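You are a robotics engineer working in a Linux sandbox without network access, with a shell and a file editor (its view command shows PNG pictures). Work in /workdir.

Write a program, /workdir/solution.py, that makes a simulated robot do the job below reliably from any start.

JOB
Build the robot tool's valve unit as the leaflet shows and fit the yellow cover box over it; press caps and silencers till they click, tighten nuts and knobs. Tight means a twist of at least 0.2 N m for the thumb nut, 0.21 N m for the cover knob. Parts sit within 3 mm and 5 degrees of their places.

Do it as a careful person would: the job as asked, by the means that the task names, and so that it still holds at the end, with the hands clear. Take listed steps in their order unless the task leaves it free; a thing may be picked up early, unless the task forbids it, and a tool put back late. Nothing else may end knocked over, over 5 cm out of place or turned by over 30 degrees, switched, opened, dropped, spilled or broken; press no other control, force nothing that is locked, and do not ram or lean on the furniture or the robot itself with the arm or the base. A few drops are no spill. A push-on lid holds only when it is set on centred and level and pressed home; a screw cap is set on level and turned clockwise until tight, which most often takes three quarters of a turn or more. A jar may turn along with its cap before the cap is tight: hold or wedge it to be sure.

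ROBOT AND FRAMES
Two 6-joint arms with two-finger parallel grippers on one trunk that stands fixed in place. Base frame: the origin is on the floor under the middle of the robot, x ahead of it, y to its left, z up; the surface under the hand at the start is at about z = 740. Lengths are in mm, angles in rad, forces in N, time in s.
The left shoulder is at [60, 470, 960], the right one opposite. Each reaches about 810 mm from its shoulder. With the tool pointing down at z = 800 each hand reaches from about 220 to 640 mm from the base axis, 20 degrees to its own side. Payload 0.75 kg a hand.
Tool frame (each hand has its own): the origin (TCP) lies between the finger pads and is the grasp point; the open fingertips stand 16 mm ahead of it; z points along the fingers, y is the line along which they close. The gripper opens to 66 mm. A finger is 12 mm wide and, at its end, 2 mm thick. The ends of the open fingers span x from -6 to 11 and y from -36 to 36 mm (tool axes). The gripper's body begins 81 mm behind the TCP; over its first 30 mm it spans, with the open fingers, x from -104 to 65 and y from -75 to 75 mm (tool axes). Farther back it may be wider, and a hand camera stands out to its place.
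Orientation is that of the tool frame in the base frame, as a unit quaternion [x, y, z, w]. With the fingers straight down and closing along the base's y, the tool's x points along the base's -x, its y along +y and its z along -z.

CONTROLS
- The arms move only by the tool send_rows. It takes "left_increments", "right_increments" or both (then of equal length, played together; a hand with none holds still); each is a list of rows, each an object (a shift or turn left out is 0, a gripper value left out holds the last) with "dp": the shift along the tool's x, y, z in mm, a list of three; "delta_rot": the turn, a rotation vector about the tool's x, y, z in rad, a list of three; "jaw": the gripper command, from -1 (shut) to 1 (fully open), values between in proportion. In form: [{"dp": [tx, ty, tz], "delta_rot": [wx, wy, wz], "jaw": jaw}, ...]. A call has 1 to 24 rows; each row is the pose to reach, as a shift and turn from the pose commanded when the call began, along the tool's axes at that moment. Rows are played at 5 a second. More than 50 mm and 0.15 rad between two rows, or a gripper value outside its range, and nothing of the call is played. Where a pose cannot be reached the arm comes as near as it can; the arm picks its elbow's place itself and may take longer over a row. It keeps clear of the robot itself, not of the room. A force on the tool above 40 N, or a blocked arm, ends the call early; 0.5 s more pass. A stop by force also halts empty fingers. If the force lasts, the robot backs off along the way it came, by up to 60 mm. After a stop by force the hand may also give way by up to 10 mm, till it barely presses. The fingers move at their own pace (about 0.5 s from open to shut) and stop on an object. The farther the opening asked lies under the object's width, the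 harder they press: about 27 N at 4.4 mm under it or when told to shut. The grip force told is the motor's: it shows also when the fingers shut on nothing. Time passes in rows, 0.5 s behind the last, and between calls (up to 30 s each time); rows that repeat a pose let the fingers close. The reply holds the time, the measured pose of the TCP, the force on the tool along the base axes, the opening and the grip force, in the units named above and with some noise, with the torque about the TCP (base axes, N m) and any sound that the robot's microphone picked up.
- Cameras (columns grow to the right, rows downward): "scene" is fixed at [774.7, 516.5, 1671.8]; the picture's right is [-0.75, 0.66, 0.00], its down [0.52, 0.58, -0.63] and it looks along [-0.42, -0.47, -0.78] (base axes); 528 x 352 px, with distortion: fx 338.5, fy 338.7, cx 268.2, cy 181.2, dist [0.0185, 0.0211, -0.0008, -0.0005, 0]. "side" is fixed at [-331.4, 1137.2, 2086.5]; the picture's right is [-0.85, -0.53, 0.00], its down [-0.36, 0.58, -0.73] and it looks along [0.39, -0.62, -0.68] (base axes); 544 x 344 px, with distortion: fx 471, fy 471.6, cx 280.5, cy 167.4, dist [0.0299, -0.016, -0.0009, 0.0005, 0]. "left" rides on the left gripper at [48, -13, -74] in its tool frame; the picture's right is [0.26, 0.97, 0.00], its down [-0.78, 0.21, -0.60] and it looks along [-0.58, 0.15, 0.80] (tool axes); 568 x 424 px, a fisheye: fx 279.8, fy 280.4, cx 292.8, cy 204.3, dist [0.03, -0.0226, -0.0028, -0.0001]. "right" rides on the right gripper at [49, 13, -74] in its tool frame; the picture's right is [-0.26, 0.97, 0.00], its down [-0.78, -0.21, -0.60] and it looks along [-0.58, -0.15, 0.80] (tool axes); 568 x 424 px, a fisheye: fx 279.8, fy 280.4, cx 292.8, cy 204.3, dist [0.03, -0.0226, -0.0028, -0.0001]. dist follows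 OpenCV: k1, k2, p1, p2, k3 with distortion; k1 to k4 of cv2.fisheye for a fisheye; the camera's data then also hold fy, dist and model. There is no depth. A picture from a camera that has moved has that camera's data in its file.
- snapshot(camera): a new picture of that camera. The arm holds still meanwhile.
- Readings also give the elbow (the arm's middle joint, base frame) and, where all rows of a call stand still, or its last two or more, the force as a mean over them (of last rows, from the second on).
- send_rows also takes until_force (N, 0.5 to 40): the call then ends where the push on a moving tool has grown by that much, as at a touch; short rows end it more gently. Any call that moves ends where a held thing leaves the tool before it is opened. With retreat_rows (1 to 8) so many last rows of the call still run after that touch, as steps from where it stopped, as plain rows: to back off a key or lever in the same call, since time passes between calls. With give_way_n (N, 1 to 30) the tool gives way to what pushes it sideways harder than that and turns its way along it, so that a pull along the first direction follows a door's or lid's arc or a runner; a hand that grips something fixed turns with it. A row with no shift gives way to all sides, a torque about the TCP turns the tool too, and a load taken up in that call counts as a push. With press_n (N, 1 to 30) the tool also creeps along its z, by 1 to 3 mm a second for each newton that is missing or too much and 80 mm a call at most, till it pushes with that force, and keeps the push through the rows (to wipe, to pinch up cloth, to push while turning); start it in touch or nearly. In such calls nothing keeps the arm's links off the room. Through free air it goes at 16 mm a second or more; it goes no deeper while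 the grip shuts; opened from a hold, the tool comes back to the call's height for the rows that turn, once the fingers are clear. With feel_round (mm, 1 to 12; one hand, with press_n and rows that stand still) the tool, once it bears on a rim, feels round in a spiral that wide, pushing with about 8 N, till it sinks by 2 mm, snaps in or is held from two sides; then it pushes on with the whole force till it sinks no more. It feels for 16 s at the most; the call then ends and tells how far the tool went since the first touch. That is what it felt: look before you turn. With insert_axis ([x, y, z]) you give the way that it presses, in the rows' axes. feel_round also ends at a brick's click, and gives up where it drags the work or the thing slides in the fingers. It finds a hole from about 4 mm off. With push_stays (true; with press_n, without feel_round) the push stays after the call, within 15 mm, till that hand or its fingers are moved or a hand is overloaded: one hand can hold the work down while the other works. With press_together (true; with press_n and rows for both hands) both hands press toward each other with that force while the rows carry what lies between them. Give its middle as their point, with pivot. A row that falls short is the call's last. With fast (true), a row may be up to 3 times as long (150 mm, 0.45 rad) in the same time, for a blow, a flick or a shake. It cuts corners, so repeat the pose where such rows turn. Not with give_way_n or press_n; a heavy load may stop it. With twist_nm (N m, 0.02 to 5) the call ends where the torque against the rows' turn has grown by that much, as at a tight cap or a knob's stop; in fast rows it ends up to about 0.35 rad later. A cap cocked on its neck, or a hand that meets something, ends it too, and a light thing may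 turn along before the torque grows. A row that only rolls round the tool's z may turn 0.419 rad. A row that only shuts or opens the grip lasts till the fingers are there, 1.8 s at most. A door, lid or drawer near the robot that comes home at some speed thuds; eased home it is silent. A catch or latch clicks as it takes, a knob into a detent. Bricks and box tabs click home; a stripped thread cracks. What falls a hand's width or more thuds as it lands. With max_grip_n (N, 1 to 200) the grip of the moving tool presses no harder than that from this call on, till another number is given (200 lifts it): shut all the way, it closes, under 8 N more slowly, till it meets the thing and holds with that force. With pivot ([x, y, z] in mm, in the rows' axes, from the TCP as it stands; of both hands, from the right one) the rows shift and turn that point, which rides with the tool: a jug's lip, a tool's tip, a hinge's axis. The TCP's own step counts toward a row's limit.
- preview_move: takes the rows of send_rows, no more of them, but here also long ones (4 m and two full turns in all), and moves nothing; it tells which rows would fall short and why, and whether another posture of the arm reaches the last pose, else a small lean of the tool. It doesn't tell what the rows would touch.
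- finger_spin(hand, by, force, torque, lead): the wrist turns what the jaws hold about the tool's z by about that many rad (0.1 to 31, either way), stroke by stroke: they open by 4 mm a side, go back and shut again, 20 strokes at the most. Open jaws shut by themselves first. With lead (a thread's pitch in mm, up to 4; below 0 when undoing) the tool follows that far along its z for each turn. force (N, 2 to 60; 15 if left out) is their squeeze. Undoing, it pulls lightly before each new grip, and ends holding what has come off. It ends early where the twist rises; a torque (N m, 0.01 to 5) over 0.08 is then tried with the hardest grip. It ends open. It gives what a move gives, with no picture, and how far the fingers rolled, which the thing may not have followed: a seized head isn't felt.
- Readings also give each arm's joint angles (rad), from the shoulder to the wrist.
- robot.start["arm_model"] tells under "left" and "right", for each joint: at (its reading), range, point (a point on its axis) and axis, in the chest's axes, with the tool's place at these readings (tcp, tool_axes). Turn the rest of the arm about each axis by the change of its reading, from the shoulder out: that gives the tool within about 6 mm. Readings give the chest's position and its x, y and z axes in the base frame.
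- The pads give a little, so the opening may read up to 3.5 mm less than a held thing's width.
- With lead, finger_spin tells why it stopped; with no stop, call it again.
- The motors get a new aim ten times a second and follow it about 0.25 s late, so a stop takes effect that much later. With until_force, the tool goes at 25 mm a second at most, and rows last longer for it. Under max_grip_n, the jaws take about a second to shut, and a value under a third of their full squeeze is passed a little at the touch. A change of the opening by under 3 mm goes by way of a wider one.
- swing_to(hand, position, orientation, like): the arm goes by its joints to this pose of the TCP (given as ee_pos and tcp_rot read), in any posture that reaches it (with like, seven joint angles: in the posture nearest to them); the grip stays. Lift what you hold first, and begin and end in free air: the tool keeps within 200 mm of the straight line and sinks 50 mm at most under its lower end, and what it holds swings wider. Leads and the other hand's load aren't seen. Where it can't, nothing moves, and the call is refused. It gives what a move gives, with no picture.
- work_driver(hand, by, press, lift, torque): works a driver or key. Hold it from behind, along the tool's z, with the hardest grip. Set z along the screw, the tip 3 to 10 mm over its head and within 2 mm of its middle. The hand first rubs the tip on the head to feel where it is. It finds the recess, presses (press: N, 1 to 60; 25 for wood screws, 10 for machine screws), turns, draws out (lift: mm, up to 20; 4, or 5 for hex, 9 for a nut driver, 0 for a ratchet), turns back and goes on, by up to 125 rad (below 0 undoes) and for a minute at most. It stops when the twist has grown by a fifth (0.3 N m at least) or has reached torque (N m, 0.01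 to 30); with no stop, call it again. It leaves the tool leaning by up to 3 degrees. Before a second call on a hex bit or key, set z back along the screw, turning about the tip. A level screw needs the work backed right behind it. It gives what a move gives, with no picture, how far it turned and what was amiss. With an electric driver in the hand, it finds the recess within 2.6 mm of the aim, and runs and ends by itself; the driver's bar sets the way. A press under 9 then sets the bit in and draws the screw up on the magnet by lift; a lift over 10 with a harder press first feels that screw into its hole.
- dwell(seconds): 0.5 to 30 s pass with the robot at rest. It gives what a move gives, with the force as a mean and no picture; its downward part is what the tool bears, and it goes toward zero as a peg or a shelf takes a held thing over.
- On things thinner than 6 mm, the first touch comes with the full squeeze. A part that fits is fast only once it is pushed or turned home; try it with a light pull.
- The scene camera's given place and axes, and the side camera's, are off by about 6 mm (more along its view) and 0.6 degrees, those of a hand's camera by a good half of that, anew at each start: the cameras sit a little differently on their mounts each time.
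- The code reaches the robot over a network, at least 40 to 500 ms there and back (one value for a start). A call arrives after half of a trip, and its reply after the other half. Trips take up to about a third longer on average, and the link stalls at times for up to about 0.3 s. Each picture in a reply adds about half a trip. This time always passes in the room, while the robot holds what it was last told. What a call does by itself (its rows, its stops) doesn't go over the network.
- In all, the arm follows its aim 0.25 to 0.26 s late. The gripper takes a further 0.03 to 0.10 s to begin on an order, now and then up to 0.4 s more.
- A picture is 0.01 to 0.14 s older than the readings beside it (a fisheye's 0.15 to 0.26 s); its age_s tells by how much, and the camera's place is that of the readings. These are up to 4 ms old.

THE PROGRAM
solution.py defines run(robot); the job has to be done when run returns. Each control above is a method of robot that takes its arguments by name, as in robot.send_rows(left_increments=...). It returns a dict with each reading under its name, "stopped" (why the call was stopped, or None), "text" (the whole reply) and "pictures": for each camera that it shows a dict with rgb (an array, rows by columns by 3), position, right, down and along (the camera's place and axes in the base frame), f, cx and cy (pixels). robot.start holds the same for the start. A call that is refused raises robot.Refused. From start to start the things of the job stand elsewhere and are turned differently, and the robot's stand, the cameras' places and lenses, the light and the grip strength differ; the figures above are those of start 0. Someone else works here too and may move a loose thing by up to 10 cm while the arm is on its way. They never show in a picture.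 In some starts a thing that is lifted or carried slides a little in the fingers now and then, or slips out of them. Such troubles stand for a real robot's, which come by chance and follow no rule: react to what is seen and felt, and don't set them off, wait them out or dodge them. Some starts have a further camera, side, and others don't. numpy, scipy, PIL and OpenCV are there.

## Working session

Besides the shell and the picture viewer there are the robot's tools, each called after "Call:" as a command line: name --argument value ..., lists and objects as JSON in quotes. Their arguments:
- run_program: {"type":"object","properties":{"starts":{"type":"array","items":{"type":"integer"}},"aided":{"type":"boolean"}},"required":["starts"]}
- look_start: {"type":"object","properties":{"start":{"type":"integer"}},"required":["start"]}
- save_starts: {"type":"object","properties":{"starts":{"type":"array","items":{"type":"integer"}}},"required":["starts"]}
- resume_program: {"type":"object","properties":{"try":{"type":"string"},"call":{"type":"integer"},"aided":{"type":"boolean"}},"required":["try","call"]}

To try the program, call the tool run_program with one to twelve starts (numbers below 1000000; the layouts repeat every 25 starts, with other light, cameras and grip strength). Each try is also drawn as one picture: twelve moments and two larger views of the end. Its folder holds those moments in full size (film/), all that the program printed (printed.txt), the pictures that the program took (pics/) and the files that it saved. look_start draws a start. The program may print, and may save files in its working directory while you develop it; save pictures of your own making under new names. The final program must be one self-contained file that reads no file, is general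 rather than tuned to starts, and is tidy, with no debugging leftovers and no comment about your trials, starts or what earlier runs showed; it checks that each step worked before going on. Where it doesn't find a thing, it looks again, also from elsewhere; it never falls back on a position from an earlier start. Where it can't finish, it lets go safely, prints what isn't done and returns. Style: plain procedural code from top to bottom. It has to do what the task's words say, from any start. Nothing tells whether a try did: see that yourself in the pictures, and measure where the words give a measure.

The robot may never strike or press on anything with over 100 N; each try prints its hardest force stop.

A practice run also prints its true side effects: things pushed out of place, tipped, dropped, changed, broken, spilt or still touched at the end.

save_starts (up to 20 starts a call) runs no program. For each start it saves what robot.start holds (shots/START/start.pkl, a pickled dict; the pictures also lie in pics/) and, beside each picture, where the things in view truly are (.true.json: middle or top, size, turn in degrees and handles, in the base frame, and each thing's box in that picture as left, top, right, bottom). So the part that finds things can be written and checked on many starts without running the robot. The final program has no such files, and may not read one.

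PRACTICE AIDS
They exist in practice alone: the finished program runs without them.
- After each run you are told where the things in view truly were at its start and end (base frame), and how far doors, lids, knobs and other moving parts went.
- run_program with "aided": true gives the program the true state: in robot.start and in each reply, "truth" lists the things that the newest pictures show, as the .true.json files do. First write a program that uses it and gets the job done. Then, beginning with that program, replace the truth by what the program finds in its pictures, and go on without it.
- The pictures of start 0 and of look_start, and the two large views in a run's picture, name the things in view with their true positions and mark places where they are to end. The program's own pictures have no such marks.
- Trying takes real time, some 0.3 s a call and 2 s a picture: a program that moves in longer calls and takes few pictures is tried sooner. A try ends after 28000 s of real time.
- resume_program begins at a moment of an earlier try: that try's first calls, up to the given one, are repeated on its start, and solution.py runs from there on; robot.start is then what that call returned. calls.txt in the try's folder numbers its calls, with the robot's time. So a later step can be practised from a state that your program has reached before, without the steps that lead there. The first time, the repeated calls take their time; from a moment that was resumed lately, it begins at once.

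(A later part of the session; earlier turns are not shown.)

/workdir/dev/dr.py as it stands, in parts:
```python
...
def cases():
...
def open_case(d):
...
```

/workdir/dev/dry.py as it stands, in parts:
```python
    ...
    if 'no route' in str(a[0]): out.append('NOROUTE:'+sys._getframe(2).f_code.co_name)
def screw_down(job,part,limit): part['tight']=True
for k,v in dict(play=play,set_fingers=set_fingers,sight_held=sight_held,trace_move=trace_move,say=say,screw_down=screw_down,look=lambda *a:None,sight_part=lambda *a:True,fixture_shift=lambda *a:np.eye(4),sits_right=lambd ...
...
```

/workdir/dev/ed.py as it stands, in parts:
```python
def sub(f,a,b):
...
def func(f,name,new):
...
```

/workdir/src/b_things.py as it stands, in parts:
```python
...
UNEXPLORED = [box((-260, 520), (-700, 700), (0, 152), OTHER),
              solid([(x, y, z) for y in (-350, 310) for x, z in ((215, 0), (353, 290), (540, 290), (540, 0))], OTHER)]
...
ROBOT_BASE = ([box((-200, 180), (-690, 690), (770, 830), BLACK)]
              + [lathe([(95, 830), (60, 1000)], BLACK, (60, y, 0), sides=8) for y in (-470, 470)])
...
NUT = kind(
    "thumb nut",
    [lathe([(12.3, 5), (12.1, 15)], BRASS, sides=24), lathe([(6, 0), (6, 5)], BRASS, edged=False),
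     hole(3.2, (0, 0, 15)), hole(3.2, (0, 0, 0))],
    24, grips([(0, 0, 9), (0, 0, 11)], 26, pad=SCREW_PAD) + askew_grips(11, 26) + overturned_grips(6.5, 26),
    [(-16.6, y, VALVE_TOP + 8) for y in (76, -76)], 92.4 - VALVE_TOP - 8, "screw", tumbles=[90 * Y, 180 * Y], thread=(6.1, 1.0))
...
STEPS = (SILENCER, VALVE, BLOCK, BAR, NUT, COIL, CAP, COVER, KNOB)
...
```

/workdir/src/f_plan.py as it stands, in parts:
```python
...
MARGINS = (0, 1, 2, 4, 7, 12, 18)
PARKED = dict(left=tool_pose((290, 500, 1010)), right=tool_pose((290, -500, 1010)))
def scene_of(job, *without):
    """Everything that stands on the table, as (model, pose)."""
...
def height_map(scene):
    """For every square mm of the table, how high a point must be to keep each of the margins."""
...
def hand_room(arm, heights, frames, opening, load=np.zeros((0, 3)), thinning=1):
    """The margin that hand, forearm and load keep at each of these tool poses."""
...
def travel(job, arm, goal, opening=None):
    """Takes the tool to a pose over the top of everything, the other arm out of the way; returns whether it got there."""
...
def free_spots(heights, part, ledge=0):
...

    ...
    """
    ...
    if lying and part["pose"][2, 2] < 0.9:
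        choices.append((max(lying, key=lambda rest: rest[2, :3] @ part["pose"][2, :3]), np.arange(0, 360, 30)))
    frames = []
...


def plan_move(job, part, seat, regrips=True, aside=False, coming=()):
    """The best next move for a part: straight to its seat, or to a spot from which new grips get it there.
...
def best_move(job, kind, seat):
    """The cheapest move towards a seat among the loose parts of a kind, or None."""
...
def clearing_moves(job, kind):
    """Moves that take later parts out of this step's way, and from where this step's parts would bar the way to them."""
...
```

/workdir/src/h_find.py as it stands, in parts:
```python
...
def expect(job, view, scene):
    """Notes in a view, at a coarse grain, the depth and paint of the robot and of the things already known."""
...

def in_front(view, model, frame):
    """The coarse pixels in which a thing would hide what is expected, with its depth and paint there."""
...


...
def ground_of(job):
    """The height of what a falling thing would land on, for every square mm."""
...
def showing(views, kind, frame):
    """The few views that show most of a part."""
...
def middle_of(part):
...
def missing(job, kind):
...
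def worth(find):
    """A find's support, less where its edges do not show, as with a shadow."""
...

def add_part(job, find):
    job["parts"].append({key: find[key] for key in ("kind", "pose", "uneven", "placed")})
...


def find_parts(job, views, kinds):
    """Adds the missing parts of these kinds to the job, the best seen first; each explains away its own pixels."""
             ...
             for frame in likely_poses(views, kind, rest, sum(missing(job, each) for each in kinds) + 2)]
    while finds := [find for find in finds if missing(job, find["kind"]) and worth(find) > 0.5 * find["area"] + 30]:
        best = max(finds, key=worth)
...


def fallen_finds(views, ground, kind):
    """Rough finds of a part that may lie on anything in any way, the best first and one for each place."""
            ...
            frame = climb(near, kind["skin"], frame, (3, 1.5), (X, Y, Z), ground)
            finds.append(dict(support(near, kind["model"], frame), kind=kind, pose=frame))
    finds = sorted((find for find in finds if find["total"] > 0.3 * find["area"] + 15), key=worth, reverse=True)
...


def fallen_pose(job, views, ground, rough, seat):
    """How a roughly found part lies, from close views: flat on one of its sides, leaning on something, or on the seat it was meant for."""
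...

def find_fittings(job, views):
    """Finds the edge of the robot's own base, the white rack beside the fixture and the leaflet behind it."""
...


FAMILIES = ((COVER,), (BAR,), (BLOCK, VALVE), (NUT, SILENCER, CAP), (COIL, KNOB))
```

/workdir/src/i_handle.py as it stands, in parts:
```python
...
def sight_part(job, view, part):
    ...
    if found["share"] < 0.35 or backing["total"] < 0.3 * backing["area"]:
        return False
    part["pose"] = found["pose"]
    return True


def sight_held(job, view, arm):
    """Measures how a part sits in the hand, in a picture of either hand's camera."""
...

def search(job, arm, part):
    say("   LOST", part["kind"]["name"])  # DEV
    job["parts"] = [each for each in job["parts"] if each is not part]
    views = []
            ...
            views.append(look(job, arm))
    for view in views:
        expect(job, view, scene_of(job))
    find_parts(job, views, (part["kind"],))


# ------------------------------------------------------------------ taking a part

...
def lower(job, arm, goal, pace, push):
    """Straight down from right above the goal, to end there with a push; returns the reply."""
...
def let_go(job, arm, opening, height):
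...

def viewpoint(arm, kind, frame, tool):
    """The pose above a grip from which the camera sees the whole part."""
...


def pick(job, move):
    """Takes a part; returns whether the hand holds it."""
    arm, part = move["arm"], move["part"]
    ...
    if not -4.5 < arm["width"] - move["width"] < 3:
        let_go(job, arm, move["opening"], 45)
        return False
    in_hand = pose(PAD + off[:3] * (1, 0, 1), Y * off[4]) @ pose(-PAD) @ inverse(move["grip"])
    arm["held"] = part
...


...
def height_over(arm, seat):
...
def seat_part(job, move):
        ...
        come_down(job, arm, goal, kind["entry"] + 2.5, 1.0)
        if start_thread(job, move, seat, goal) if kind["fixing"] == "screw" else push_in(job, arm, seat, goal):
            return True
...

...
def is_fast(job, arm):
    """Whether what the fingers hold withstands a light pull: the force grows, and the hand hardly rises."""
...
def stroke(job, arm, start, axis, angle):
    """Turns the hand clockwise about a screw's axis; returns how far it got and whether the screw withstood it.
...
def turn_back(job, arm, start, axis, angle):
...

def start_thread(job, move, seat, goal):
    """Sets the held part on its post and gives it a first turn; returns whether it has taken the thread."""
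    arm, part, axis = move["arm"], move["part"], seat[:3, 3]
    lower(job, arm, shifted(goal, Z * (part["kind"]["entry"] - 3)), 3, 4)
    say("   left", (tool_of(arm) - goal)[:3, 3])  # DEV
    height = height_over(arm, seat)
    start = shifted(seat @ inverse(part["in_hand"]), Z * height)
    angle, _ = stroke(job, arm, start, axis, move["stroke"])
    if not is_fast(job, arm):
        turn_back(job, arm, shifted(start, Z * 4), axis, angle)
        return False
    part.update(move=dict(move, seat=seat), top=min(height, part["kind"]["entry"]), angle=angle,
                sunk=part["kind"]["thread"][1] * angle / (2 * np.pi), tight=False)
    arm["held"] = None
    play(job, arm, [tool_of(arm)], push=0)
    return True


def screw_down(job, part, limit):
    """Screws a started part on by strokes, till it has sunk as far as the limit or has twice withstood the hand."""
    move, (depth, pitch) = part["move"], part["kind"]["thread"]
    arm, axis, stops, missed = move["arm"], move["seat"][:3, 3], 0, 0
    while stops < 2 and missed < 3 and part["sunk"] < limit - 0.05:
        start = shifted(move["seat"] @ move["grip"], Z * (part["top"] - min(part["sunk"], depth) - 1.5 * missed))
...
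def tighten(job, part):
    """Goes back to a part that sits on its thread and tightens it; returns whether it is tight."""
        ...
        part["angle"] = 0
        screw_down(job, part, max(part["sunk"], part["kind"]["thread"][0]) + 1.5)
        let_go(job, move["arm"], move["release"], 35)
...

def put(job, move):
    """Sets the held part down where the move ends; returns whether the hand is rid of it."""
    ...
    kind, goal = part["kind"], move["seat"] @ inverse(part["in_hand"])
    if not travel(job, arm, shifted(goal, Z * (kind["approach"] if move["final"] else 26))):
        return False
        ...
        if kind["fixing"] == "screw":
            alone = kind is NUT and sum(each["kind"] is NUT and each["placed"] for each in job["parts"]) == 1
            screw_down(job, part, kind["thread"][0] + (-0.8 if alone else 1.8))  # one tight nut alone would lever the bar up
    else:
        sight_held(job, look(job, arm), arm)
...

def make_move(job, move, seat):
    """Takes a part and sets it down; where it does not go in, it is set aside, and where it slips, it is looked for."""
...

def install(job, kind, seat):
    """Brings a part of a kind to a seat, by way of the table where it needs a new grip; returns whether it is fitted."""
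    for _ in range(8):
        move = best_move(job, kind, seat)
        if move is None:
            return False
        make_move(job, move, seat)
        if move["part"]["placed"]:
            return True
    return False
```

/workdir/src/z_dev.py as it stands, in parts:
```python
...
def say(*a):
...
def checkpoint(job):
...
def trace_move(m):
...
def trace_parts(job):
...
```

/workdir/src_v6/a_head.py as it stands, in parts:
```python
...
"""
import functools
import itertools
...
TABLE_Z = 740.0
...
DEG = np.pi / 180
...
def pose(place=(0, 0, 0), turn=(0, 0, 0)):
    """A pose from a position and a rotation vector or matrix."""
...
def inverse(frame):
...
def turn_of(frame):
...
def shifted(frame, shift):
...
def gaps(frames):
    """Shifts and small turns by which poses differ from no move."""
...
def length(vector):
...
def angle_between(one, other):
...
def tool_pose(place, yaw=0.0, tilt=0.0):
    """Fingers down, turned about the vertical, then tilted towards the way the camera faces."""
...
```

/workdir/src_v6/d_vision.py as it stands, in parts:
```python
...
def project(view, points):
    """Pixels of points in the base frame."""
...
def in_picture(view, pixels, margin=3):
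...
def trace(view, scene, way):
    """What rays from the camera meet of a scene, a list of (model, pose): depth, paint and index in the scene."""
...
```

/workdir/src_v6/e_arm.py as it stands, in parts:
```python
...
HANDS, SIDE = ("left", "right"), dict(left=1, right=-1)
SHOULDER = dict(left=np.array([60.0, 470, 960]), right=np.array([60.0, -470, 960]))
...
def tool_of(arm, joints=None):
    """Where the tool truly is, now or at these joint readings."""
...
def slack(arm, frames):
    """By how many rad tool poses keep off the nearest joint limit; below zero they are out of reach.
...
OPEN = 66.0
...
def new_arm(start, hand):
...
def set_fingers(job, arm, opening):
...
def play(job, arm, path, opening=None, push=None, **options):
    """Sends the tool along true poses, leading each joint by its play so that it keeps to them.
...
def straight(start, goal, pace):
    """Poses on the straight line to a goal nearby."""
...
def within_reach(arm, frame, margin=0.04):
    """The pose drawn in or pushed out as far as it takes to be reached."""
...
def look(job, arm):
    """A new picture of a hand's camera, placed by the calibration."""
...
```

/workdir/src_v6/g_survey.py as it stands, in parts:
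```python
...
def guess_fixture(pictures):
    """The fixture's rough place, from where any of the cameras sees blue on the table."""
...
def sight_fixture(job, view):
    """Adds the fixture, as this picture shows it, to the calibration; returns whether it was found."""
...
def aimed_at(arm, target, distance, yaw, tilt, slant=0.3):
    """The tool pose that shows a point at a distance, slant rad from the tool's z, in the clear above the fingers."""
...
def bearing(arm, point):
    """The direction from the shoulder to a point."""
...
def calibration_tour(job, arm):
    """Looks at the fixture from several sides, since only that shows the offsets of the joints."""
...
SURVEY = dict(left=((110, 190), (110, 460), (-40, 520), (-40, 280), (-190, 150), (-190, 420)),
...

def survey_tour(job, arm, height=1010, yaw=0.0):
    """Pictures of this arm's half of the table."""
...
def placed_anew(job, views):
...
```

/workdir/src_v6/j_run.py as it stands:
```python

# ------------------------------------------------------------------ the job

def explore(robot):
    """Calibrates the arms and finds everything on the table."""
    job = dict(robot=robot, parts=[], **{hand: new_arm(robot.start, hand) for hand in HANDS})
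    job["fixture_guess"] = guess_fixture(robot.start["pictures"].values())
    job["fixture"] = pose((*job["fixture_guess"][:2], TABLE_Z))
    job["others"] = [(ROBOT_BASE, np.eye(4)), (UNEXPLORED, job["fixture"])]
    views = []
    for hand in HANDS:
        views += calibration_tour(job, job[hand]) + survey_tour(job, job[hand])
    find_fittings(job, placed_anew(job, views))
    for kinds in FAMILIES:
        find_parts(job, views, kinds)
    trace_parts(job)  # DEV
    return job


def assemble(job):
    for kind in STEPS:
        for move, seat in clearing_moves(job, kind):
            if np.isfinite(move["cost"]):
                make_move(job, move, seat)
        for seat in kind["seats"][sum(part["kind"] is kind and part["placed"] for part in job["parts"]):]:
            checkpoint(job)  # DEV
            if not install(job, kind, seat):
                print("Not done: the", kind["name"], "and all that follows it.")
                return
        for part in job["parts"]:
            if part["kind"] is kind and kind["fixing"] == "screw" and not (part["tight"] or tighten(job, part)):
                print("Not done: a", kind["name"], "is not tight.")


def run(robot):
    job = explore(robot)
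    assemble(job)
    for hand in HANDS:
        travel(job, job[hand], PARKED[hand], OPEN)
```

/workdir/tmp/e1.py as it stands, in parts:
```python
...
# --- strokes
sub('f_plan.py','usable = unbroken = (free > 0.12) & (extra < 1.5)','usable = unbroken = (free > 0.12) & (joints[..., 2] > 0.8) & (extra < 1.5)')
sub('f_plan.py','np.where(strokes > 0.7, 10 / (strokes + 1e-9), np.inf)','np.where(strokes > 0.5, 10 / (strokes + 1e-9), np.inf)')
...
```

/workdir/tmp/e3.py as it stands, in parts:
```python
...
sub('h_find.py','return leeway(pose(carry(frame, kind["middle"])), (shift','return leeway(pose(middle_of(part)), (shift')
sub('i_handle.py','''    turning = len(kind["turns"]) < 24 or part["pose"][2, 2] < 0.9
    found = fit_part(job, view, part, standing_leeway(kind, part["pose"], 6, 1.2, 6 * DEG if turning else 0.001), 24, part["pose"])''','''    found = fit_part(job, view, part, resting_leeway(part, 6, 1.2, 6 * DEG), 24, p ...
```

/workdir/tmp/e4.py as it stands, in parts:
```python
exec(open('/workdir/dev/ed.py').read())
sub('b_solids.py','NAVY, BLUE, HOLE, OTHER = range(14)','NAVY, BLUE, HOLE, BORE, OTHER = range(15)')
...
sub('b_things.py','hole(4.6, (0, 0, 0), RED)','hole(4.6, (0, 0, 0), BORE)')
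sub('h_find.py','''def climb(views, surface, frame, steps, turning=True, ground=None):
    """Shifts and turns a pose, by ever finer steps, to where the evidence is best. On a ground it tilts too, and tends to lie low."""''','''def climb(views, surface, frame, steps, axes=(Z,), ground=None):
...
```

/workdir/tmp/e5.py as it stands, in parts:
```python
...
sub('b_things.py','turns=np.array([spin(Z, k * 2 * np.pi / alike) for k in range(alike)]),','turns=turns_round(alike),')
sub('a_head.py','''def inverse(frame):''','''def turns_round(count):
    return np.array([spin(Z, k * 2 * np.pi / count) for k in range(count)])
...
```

```bash
cd /workdir; cat > /tmp/e.py <<'E'
exec(open('/workdir/dev/ed.py').read())
sub('f_plan.py','key=lambda rest: rest[2, :3] @ part["pose"][2, :3]), np','key=lambda rest: rest[2, :3] @ part["pose"][2, :3] > 0.7), np')
sub('a_head.py','import functools','import contextlib\nimport functools')
func('g_survey.py','survey_tour','''
def survey_tour(job, arm, yaw=0.0):
    """Pictures of this arm's half of the table."""
    views = []
    for offset in SURVEY[arm["hand"]]:
        x, y = np.maximum(job["fixture"][:2, 3] + offset, (235, -np.inf))
        if travel(job, arm, within_reach(arm, tool_pose((x, y, 1010), yaw)), OPEN):
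            views.append(look(job, arm))
            if not job["parts"] and in_picture(views[-1], project(views[-1], job["fixture"][:3, 3]), 20):
                sight_fixture(job, views[-1])
    return views


def survey_again(job, turn):
    """Pictures of the whole table, with the hands turned aside."""
    return [view for hand in HANDS for view in survey_tour(job, job[hand], -SIDE[hand] * turn)]


def views_round(job, place, distance):
    """Pictures of a place from up to three sides, taken by the nearer arm."""
    arm = job[min(HANDS, key=lambda hand: length(place - SHOULDER[hand]))]
    heights, views = height_map(scene_of(job)), []
    for yaw in (0, -45, 45):
        goals = [aimed_at(arm, place, farther * distance, bearing(arm, place) + yaw * DEG, tilt * DEG)
                 for farther in (1, 1.25, 1.6) for tilt in (8, 20, -8, 35, -25, 50)]
        goals = np.array(goals + [within_reach(arm, goal, 0.06) for goal in goals[::6]])
        goals = goals[(slack(arm, goals) > 0.05) & (hand_room(arm, heights, goals, OPEN) == MARGINS[-1])]
        if any(travel(job, arm, goal, OPEN) for goal in goals[:2]):
            views.append(look(job, arm))
    return views
''')
sub('h_find.py','''def add_part(job, find):''','''def convincing(find):
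    return worth(find) > 0.5 * find["area"] + 30


def add_part(job, find):''')
sub('h_find.py','and worth(find) > 0.5 * find["area"] + 30]:','and convincing(find)]:')
sub('h_find.py','''def in_front(view, model, frame):''','''def prepared(job, views):
    for view in views:
        expect(job, view, scene_of(job))
    return views


def in_front(view, model, frame):''')
sub('h_find.py','''    for view in views:
        expect(job, view, scene_of(job))
    for model, offset, spacing''','''    prepared(job, views)
    for model, offset, spacing''')
sub('h_find.py','''def find_fittings(job, views):''','''def find_fallen(job, views, kind, seat):
    """Looks closely at what may be a missing part in these views; returns the part, added to the job, or None."""
    ground = ground_of(job)
    for rough in fallen_finds(prepared(job, views), ground, kind)[:3] if views else []:
        say("   rough", middle_of(rough), "mean %.1f" % (rough["total"] / rough["area"]), rough["area"])  # DEV
        job["parts"].append(rough)
        close = views_round(job, middle_of(rough), 130 + np.ptp(kind["corners"], axis=0).max())
        job["parts"].pop()
        found = fallen_pose(job, prepared(job, close) or showing(views, kind, rough["pose"]), ground, rough, seat)
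        say("   close", middle_of(found), "tilt %.0f" % (angle_between(found["pose"][:3, 2], Z) / DEG), "mean %.1f" % (found["total"] / found["area"]), "share %.2f" % found["share"], found["uneven"])  # DEV
        if convincing(found):
            return add_part(job, found)
    return None


def find_fittings(job, views):''')
sub('h_find.py','kind["model"], frame), kind=kind, pose=frame))','kind["model"], frame), kind=kind, pose=frame, placed=False))')

func('i_handle.py','search','')
sub('i_handle.py','''    return False




# ------------------------------------------------------------------ taking''' if 0 else '''# ------------------------------------------------------------------ taking a part''','''# ------------------------------------------------------------------ taking a part''')
sub('i_handle.py','''    """Takes a part; returns whether the hand holds it."""''','''    """Takes a part; returns whether the hand holds it. A part that is not where it was is struck from the job."""''')
sub('i_handle.py','''        search(job, arm, part)
        return False
    change''','''        forget(job, part)
        return False
    change''')
sub('i_handle.py','''def viewpoint(''','''def forget(job, part):
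    job["parts"] = [each for each in job["parts"] if each is not part]


def fitted(job, kind):
    return [part for part in job["parts"] if part["kind"] is kind and part["placed"]]


def viewpoint(''')
func('i_handle.py','start_thread','''
def start_thread(job, move, seat, goal):
    """Sets the held part on its post and gives it a first turn; returns whether it has taken the thread."""
    arm, part, axis = move["arm"], move["part"], seat[:3, 3]
    lower(job, arm, shifted(goal, Z * (part["kind"]["entry"] - 3)), 3, 4)
    say("   left", (tool_of(arm) - goal)[:3, 3])  # DEV
    height = height_over(arm, seat)
    start = shifted(seat @ inverse(part["in_hand"]), Z * height)
    arm["held"] = None  # the fingers may roll on a part that is fast
    angle, _ = stroke(job, arm, start, axis, move["stroke"])
    if not is_fast(job, arm):
        arm["held"] = part
        turn_back(job, arm, shifted(start, Z * 4), axis, angle)
        return False
    part.update(move=dict(move, seat=seat), top=min(height, part["kind"]["entry"]), angle=angle,
                sunk=part["kind"]["thread"][1] * angle / (2 * np.pi), tight=False)
    play(job, arm, [tool_of(arm)], push=0)
    return True
''')
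sub('i_handle.py','''def screw_down(job, part, limit):
    """Screws a started part on by strokes, till it has sunk as far as the limit or has twice withstood the hand."""
''','''def screw_down(job, part):
    """Screws a started part on by strokes till it has twice withstood the hand.

    The first nut stops short of that, since one tight nut alone would lever the bar up.
    """
''')
sub('i_handle.py','''    while stops < 2 and missed < 3 and part["sunk"] < limit - 0.05:''','''    limit = depth - 0.8 if part["kind"] is NUT and len(fitted(job, NUT)) == 1 else max(part["sunk"], depth) + 1.8
    while stops < 2 and missed < 3 and part["sunk"] < limit - 0.05:''')
sub('i_handle.py','screw_down(job, part, max(part["sunk"], part["kind"]["thread"][0]) + 1.5)','screw_down(job, part)')
sub('i_handle.py','''            alone = kind is NUT and sum(each["kind"] is NUT and each["placed"] for each in job["parts"]) == 1
            screw_down(job, part, kind["thread"][0] + (-0.8 if alone else 1.8))  # one tight nut alone would lever the bar up
''','''            screw_down(job, part)
''')
sub('i_handle.py','''    if not travel(job, arm, shifted(goal, Z * (kind["approach"] if move["final"] else 26))):''','''    if not np.isfinite(move["cost"]) or not travel(job, arm, shifted(goal, Z * (kind["approach"] if move["final"] else 26))):''')
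sub('i_handle.py','''def put(job, move):''','''# ------------------------------------------------------------------ whole moves, and what may go wrong in them

def put(job, move):''')
func('i_handle.py','make_move','''
def put_back(job, move):
    """Takes whatever the fingers still hold, however it hangs, back to where it came from, and lowers it till it touches."""
    arm, taken = move["arm"], move["origin"] @ move["grip"]
    move["part"]["width"] = 0
    set_fingers(job, arm, 0)
    move["part"]["width"] = arm["width"]
    if arm["width"] > 3:
        travel(job, arm, within_reach(arm, shifted(taken, Z * 60)))
        play(job, arm, straight(tool_of(arm), shifted(tool_of(arm), Z * (taken - tool_of(arm))[2, 3]), 5), until_force=12)
        arm["held"] = None
        set_fingers(job, arm, move["opening"])


def accept_seated(job, part, seat):
    """Counts a part that is found in its seat as fitted; one that is found on its post is screwed down."""
    kind, place = part["kind"], job["fixture"] @ seat
    off = min((gaps(inverse(place) @ part["pose"] @ turn) for turn in kind["turns"] if (inverse(place) @ part["pose"] @ turn).trace() > 3.8),
              key=length, default=np.full(6, np.inf))
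    if kind["fixing"] != "screw":
        part["placed"] = length(off[:3]) < 2 and length(off[3:5] if kind["round"] else off[3:]) < 3 * DEG
    elif length(off[:2]) < 2.5 and off[2] < kind["entry"] + 2 and length(off[3:5]) < 8 * DEG:
        move = plan_move(job, part, seat, regrips=False)
        part.update(move=move, width=move["width"], top=kind["entry"], sunk=max(kind["entry"] - off[2] - 2, 0), tight=False)
        part["placed"] = np.isfinite(move["cost"])
        if part["placed"]:
            tighten(job, part)
    if part["placed"]:
        part["pose"] = place


def search(job, kind, seat, place=None):
    """Looks for a missing part round a place, and then all over the table."""
    say("   LOST", kind["name"], place)  # DEV
    part = None if place is None else find_fallen(job, views_round(job, place, 330), kind, job["fixture"] @ seat)
    for turn in (0.4, -0.3):
        part = part or find_fallen(job, survey_again(job, turn), kind, job["fixture"] @ seat)
    if part:
        accept_seated(job, part, seat)


def make_move(job, move, seat):
    """Takes a part and sets it down; where it does not go in, it is set aside, and where it is lost, it is looked for."""
    arm, part = move["arm"], move["part"]
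    trace_move(move)  # DEV
    with contextlib.suppress(Slipped):
        if pick(job, move) and not put(job, move):
            say("   set aside")  # DEV
            put(job, plan_move(job, part, seat, aside=True))
    if arm["held"]:
        say("   SLIPPED or stuck")  # DEV
        with contextlib.suppress(Slipped):
            put_back(job, move)
        part["pose"] = tool_of(arm) @ part["in_hand"]
        let_go(job, arm, arm["opening"], 60)
        forget(job, part)
    if not any(each is part for each in job["parts"]):
        search(job, part["kind"], seat, np.append(middle_of(part)[:2], TABLE_Z + part["kind"]["middle"][2]))
''')
func('i_handle.py','install','''
def install(job, kind, seat):
    """Brings a part of a kind to a seat, by way of the table where it needs a new grip; returns whether it is fitted."""
    count, looked_again = len(fitted(job, kind)), False
    for _ in range(12):
        move = best_move(job, kind, seat)
        if move:
            make_move(job, move, seat)
        elif looked_again:
            return False
        else:
            looked_again = True
            for part in [part for part in job["parts"] if part["kind"] is kind and not part["placed"]]:
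                forget(job, part)
                search(job, kind, seat, middle_of(part))
            if missing(job, kind):
                search(job, kind, seat)
        if len(fitted(job, kind)) > count:
            return True
    return False
''')
s=open('/workdir/src/i_handle.py').read()
import re
s=re.sub(r'\n{4,}','\n\n\n',s); open('/workdir/src/i_handle.py','w').write(s)
E
python /tmp/e.py; python dev/build.py; sed -n 55,75p src/i_handle.py
```

```text
2119 lines
    prior = leeway(pose(carry(seat, part["kind"]["middle"])), 4, 5 * DEG)
    found = fit_part(job, view, part, prior, 24, seat)
    off = gaps(inverse(prior["frame"]) @ found["pose"] @ inverse(seat) @ prior["frame"])
    sure = np.maximum(abs(off) - np.sqrt(np.diag(found["doubt"])), 0)
    if found["share"] > 0.45 and length(sure[:3]) < 2.5 and length(sure[3:5] if part["kind"]["round"] else sure[3:]) < 4 * DEG:
        return True
    part["pose"] = inverse(shift) @ found["pose"]
    return False


# ------------------------------------------------------------------ taking a part

def come_down(job, arm, goal, height, tolerance, opening=None):
    """Down to a height above a pose, again and again till it is right above it."""
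    end = shifted(goal, Z * height)
    for _ in range(5):
        top = shifted(end, Z * max((tool_of(arm) - end)[2, 3], 4))
        play(job, arm, straight(tool_of(arm), top, 10) + [top] * 2 + straight(top, end, 10), opening)
        if length((tool_of(arm) - end)[:2, 3]) < tolerance and abs((tool_of(arm) - end)[2, 3]) < 2:
            break
```

```bash
cd /workdir; cat > /tmp/e.py <<'E'
exec(open('/workdir/dev/ed.py').read())
func('i_handle.py','accept_seated','''
def accept_seated(job, part, seat):
    """Counts a part that is found in its seat as fitted; one that is found on its post is screwed down."""
    kind, place = part["kind"], job["fixture"] @ seat
    off = max(inverse(place) @ part["pose"] @ kind["turns"], key=np.trace)
    askew = angle_between(off[:3, 2], Z) if kind["round"] else length(turn_of(off))
    if kind["fixing"] != "screw":
        part["placed"] = length(off[:3, 3]) < 2 and askew < 3 * DEG
    elif length(off[:2, 3]) < 2.5 and off[2, 3] < kind["entry"] + 2 and askew < 8 * DEG:
        move = plan_move(job, part, seat, regrips=False)
        part.update(move=move, width=move["width"], top=kind["entry"], sunk=max(kind["entry"] - off[2, 3] - 2, 0),
                    tight=False, placed=np.isfinite(move["cost"]))
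        if part["placed"]:
            tighten(job, part)
    if part["placed"]:
        part["pose"] = place
''')
sub('i_handle.py','''        let_go(job, arm, move["opening"], 45)
        return False''','''        let_go(job, arm, move["opening"], 45)
        forget(job, part)
        return False''')
open('/workdir/src/j_run.py','w').write('''
# ------------------------------------------------------------------ the job

def explore(job):
    """Calibrates the arms and finds everything on the table; returns whether both hands have seen the fixture."""
    views = []
    for hand in HANDS:
        views += calibration_tour(job, job[hand]) + survey_tour(job, job[hand])
    if min(len(job[hand]["sights"]) for hand in HANDS) < 3:
        views += survey_again(job, 0.4)
    if min(len(job[hand]["sights"]) for hand in HANDS) < 3:
        return False
    find_fittings(job, placed_anew(job, views))
    for kinds in FAMILIES:
        find_parts(job, views, kinds)
    for kind in STEPS:
        for _ in range(missing(job, kind)):
            search(job, kind, kind["seats"][0])
    trace_parts(job)  # DEV
    return True


def do_step(job, kind):
    """Fits all parts of a kind; returns whether they are in their seats, and tight if they should be."""
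    for move, seat in clearing_moves(job, kind):
        if np.isfinite(move["cost"]):
            make_move(job, move, seat)
    for seat in kind["seats"][len(fitted(job, kind)):]:
        checkpoint(job)  # DEV
        if not install(job, kind, seat):
            return False
    return kind["fixing"] != "screw" or all(part["tight"] or tighten(job, part) or tighten(job, part) for part in fitted(job, kind))


def run(robot):
    guess = guess_fixture(robot.start["pictures"].values())
    fixture = pose((*guess[:2], TABLE_Z))
    job = dict(robot=robot, fixture_guess=guess, fixture=fixture, parts=[], others=[(ROBOT_BASE, np.eye(4)), (UNEXPLORED, fixture)],
               **{hand: new_arm(robot.start, hand) for hand in HANDS})
    left = list(STEPS)
    try:
        if explore(job):
            while left and do_step(job, left[0]):
                left.pop(0)
        for hand in HANDS:
            travel(job, job[hand], PARKED[hand], OPEN)
    except robot.Refused as refusal:
        print("The robot refused a move:", refusal)
    print("Not done: " + ", ".join(kind["name"] for kind in left) if left else "The valve unit is built and covered.")
''')
E
python /tmp/e.py; python dev/build.py; cat dev/build_with.sh; cat dev/ov.sh; cat dev/tr.sh; (python dev/dry.py 1 5 > tmp/o1.txt 2>&1 &) ; python dev/dry.py 19 21 > tmp/o2.txt 2>&1; sleep 10; cat tmp/o1.txt tmp/o2.txt
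```

```text
2130 lines
#!/bin/bash
cd /workdir; python dev/build.py; cat $1 >> solution.py
#!/bin/bash
# overview of a run: plans and events
for r in "$@"; do echo "=== $r"; awk '/^  #/{n=substr($1,2)+0} /^== plan/{s=$0; sub(/== plan /,"",s); gsub(/  */," ",s); sub(/\] [0-9.]* [0-9.]* stroke/,"] s",s); gsub(/\. /," ",s); gsub(/\.\]/,"]",s); printf "\n#%d %s", n, s} /LOST|SLIPPED|no route/{printf " %s", $1} /rub_in/{printf " rub"} /stopped in row/&&!/torque grew/{printf " STOP"} /out of reach/{printf " OOR"} /pulled up/{printf " pull%s",$4} /^   stroke/{printf " %s%s",$5,($3=="True"?"T":"")} /^   miss/{printf " m%s",$2} /heard:/{h=$0; sub(/.*heard: */,"",h); printf " <%s>", substr(h,1,12)}' /workdir/runs/$r/trace.txt | grep -iE "${G:-.}" | cut -c1-${W:-250}; done
#!/bin/bash
# usage: tr.sh RUN from_call to_call
awk -v a=$2 -v b=$3 '/^  #/{n=substr($1,2)+0} n>=a&&n<=b' /workdir/runs/$1/trace.txt | sed "s/the commanded pose.*//; s/  */ /g; s/\[ /[/g; s/ \]/]/g; s/{'twist_nm': [0-9.]*}//" | cut -c1-${W:-170}
Traceback (most recent call last):
  File "/workdir/dev/dry.py", line 44, in <module>
    if not S.install(job,k,seat): out.append('FAILED '+k['name'])
           ~~~~~~~~~^^^^^^^^^^^^
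  File "/workdir/solution.py", line 2006, in install
    make_move(job, move, seat)
    ~~~~~~~~~^^^^^^^^^^^^^^^^^
  File "/workdir/solution.py", line 1986, in make_move
    if pick(job, move) and not put(job, move):
                               ~~~^^^^^^^^^^^
  File "/workdir/solution.py", line 1927, in put
    screw_down(job, part)
    ~~~~~~~~~~^^^^^^^^^^^
TypeError: screw_down() missing 1 required positional argument: 'limit'
Traceback (most recent call last):
  File "/workdir/dev/dry.py", line 44, in <module>
    if not S.install(job,k,seat): out.append('FAILED '+k['name'])
           ~~~~~~~~~^^^^^^^^^^^^
  File "/workdir/solution.py", line 2006, in install
    make_move(job, move, seat)
    ~~~~~~~~~^^^^^^^^^^^^^^^^^
  File "/workdir/solution.py", line 1986, in make_move
    if pick(job, move) and not put(job, move):
                               ~~~^^^^^^^^^^^
  File "/workdir/solution.py", line 1927, in put
    screw_down(job, part)
    ~~~~~~~~~~^^^^^^^^^^^
TypeError: screw_down() missing 1 required positional argument: 'limit'
```

```bash
cd /workdir; sed -i 's/def screw_down(job,part,limit)/def screw_down(job,part)/' dev/dry.py; (python dev/dry.py 1 5 > tmp/o1.txt 2>&1 &) ; python dev/dry.py 19 21 > tmp/o2.txt 2>&1; sleep 10; cat tmp/o1.txt tmp/o2.txt
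```

```text
1 [436.  97.] ncer l40>40(5.6) |  nut l8>8s135(5.5) | over r0>0@270,-60(10.9) | knob r8>8@250,70(8.0) | knob r35>35s90(10.5) elbow 1.02 80s
5 [433.  50.] alve l24>24(5.5) |  nut r16>16s150(5.6) | knob r35>35@240,129(11.6) | over r0>0@269,-110(12.4) | over l40>40(6.8) | knob r24>24s120(7.5) elbow 1.02 63s
19 [432. 100.]  nut r24>24s105(8.6) | knob l24>24@290,40(9.4) | knob l40>40@239,100(11.1) | over r30>30@270,-170(19.1) | over r0>0@270,-110(12.2) | over l35>35(6.3) | knob l30>30s90(10.5) elbow 1.01 83s
21 [429.  51.] alve l40>40(6.8) |  nut r0>0@290,-40(7.9) |  nut r8>8s165(5.1) | knob l0>0@240,70(7.8) | over r0>0@270,-110(12.9) | over l40>40(6.9) | knob r45>45s60(16.3) elbow 1.04 71s
```

```bash
cd /workdir; cat > dev/t86.py <<'E'
exec(open('/workdir/dev/dr.py').read())
S.say=print
for d in list(cases())[3:6]:
    job,views,kind=open_case(d); it=iter(views+views[3:]+views*9)
    for h in HANDS: job[h].update(held=None,parked=True)
    def tr(job,arm,goal,o=None): print('travel',arm['hand'],goal[:3,3].round(),'%.0f'%(angle_between(goal[:3,2],-Z)/DEG)); return True
    S.travel=tr; S.look=lambda j,a:next(it)
    search(job,kind,kind['seats'][0],np.r_[d['at'][:2],750]); print(d['truth'] and d['truth']['centre'],job['parts'][-1]['placed'])
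E
python dev/t86.py
```

```text
   LOST knob [ 466.33 -238.1   750.  ]
travel right [ 393. -268.  982.] 8
travel right [ 393. -207.  982.] 8
travel right [ 435. -311.  982.] 8
   rough [ 468.27 -235.36  751.2 ] mean 2.3 1647.0
travel right [ 462. -240.  829.] 8
travel right [ 461. -234.  829.] 8
travel right [ 467. -243.  829.] 8
   close [ 467.54 -238.2   749.22] tilt 0 mean 2.8 share 0.95 False
[466.0, -239.0, 749.0] False
   LOST coil [398.2 -22.  750. ]
travel right [342. -78. 982.] 8
travel right [319. -22. 982.] 8
travel right [ 398. -101.  982.] 8
   rough [305.81 -21.08 752.95] mean 2.0 1611.0
travel right [304. -27. 827.] 8
travel right [300. -24. 827.] 8
travel right [308. -26. 827.] 8
   close [304.8  -22.02 752.02] tilt 0 mean 2.5 share 0.99 False
[304.0, -23.0, 752.0] False
   LOST cap [321.76 -65.99 750.  ]
travel right [ 270. -126.  982.] 8
travel right [243. -72. 982.] 8
travel right [ 328. -145.  982.] 8
   rough [297.81 -80.1  746.01] mean 3.2 675.0
travel right [298. -83. 812.] 8
travel right [296. -82. 812.] 8
travel right [301. -98. 846.] 8
   close [297.55 -80.44 746.01] tilt 0 mean 3.1 share 0.81 False
[297.0, -81.0, 746.0] False
```

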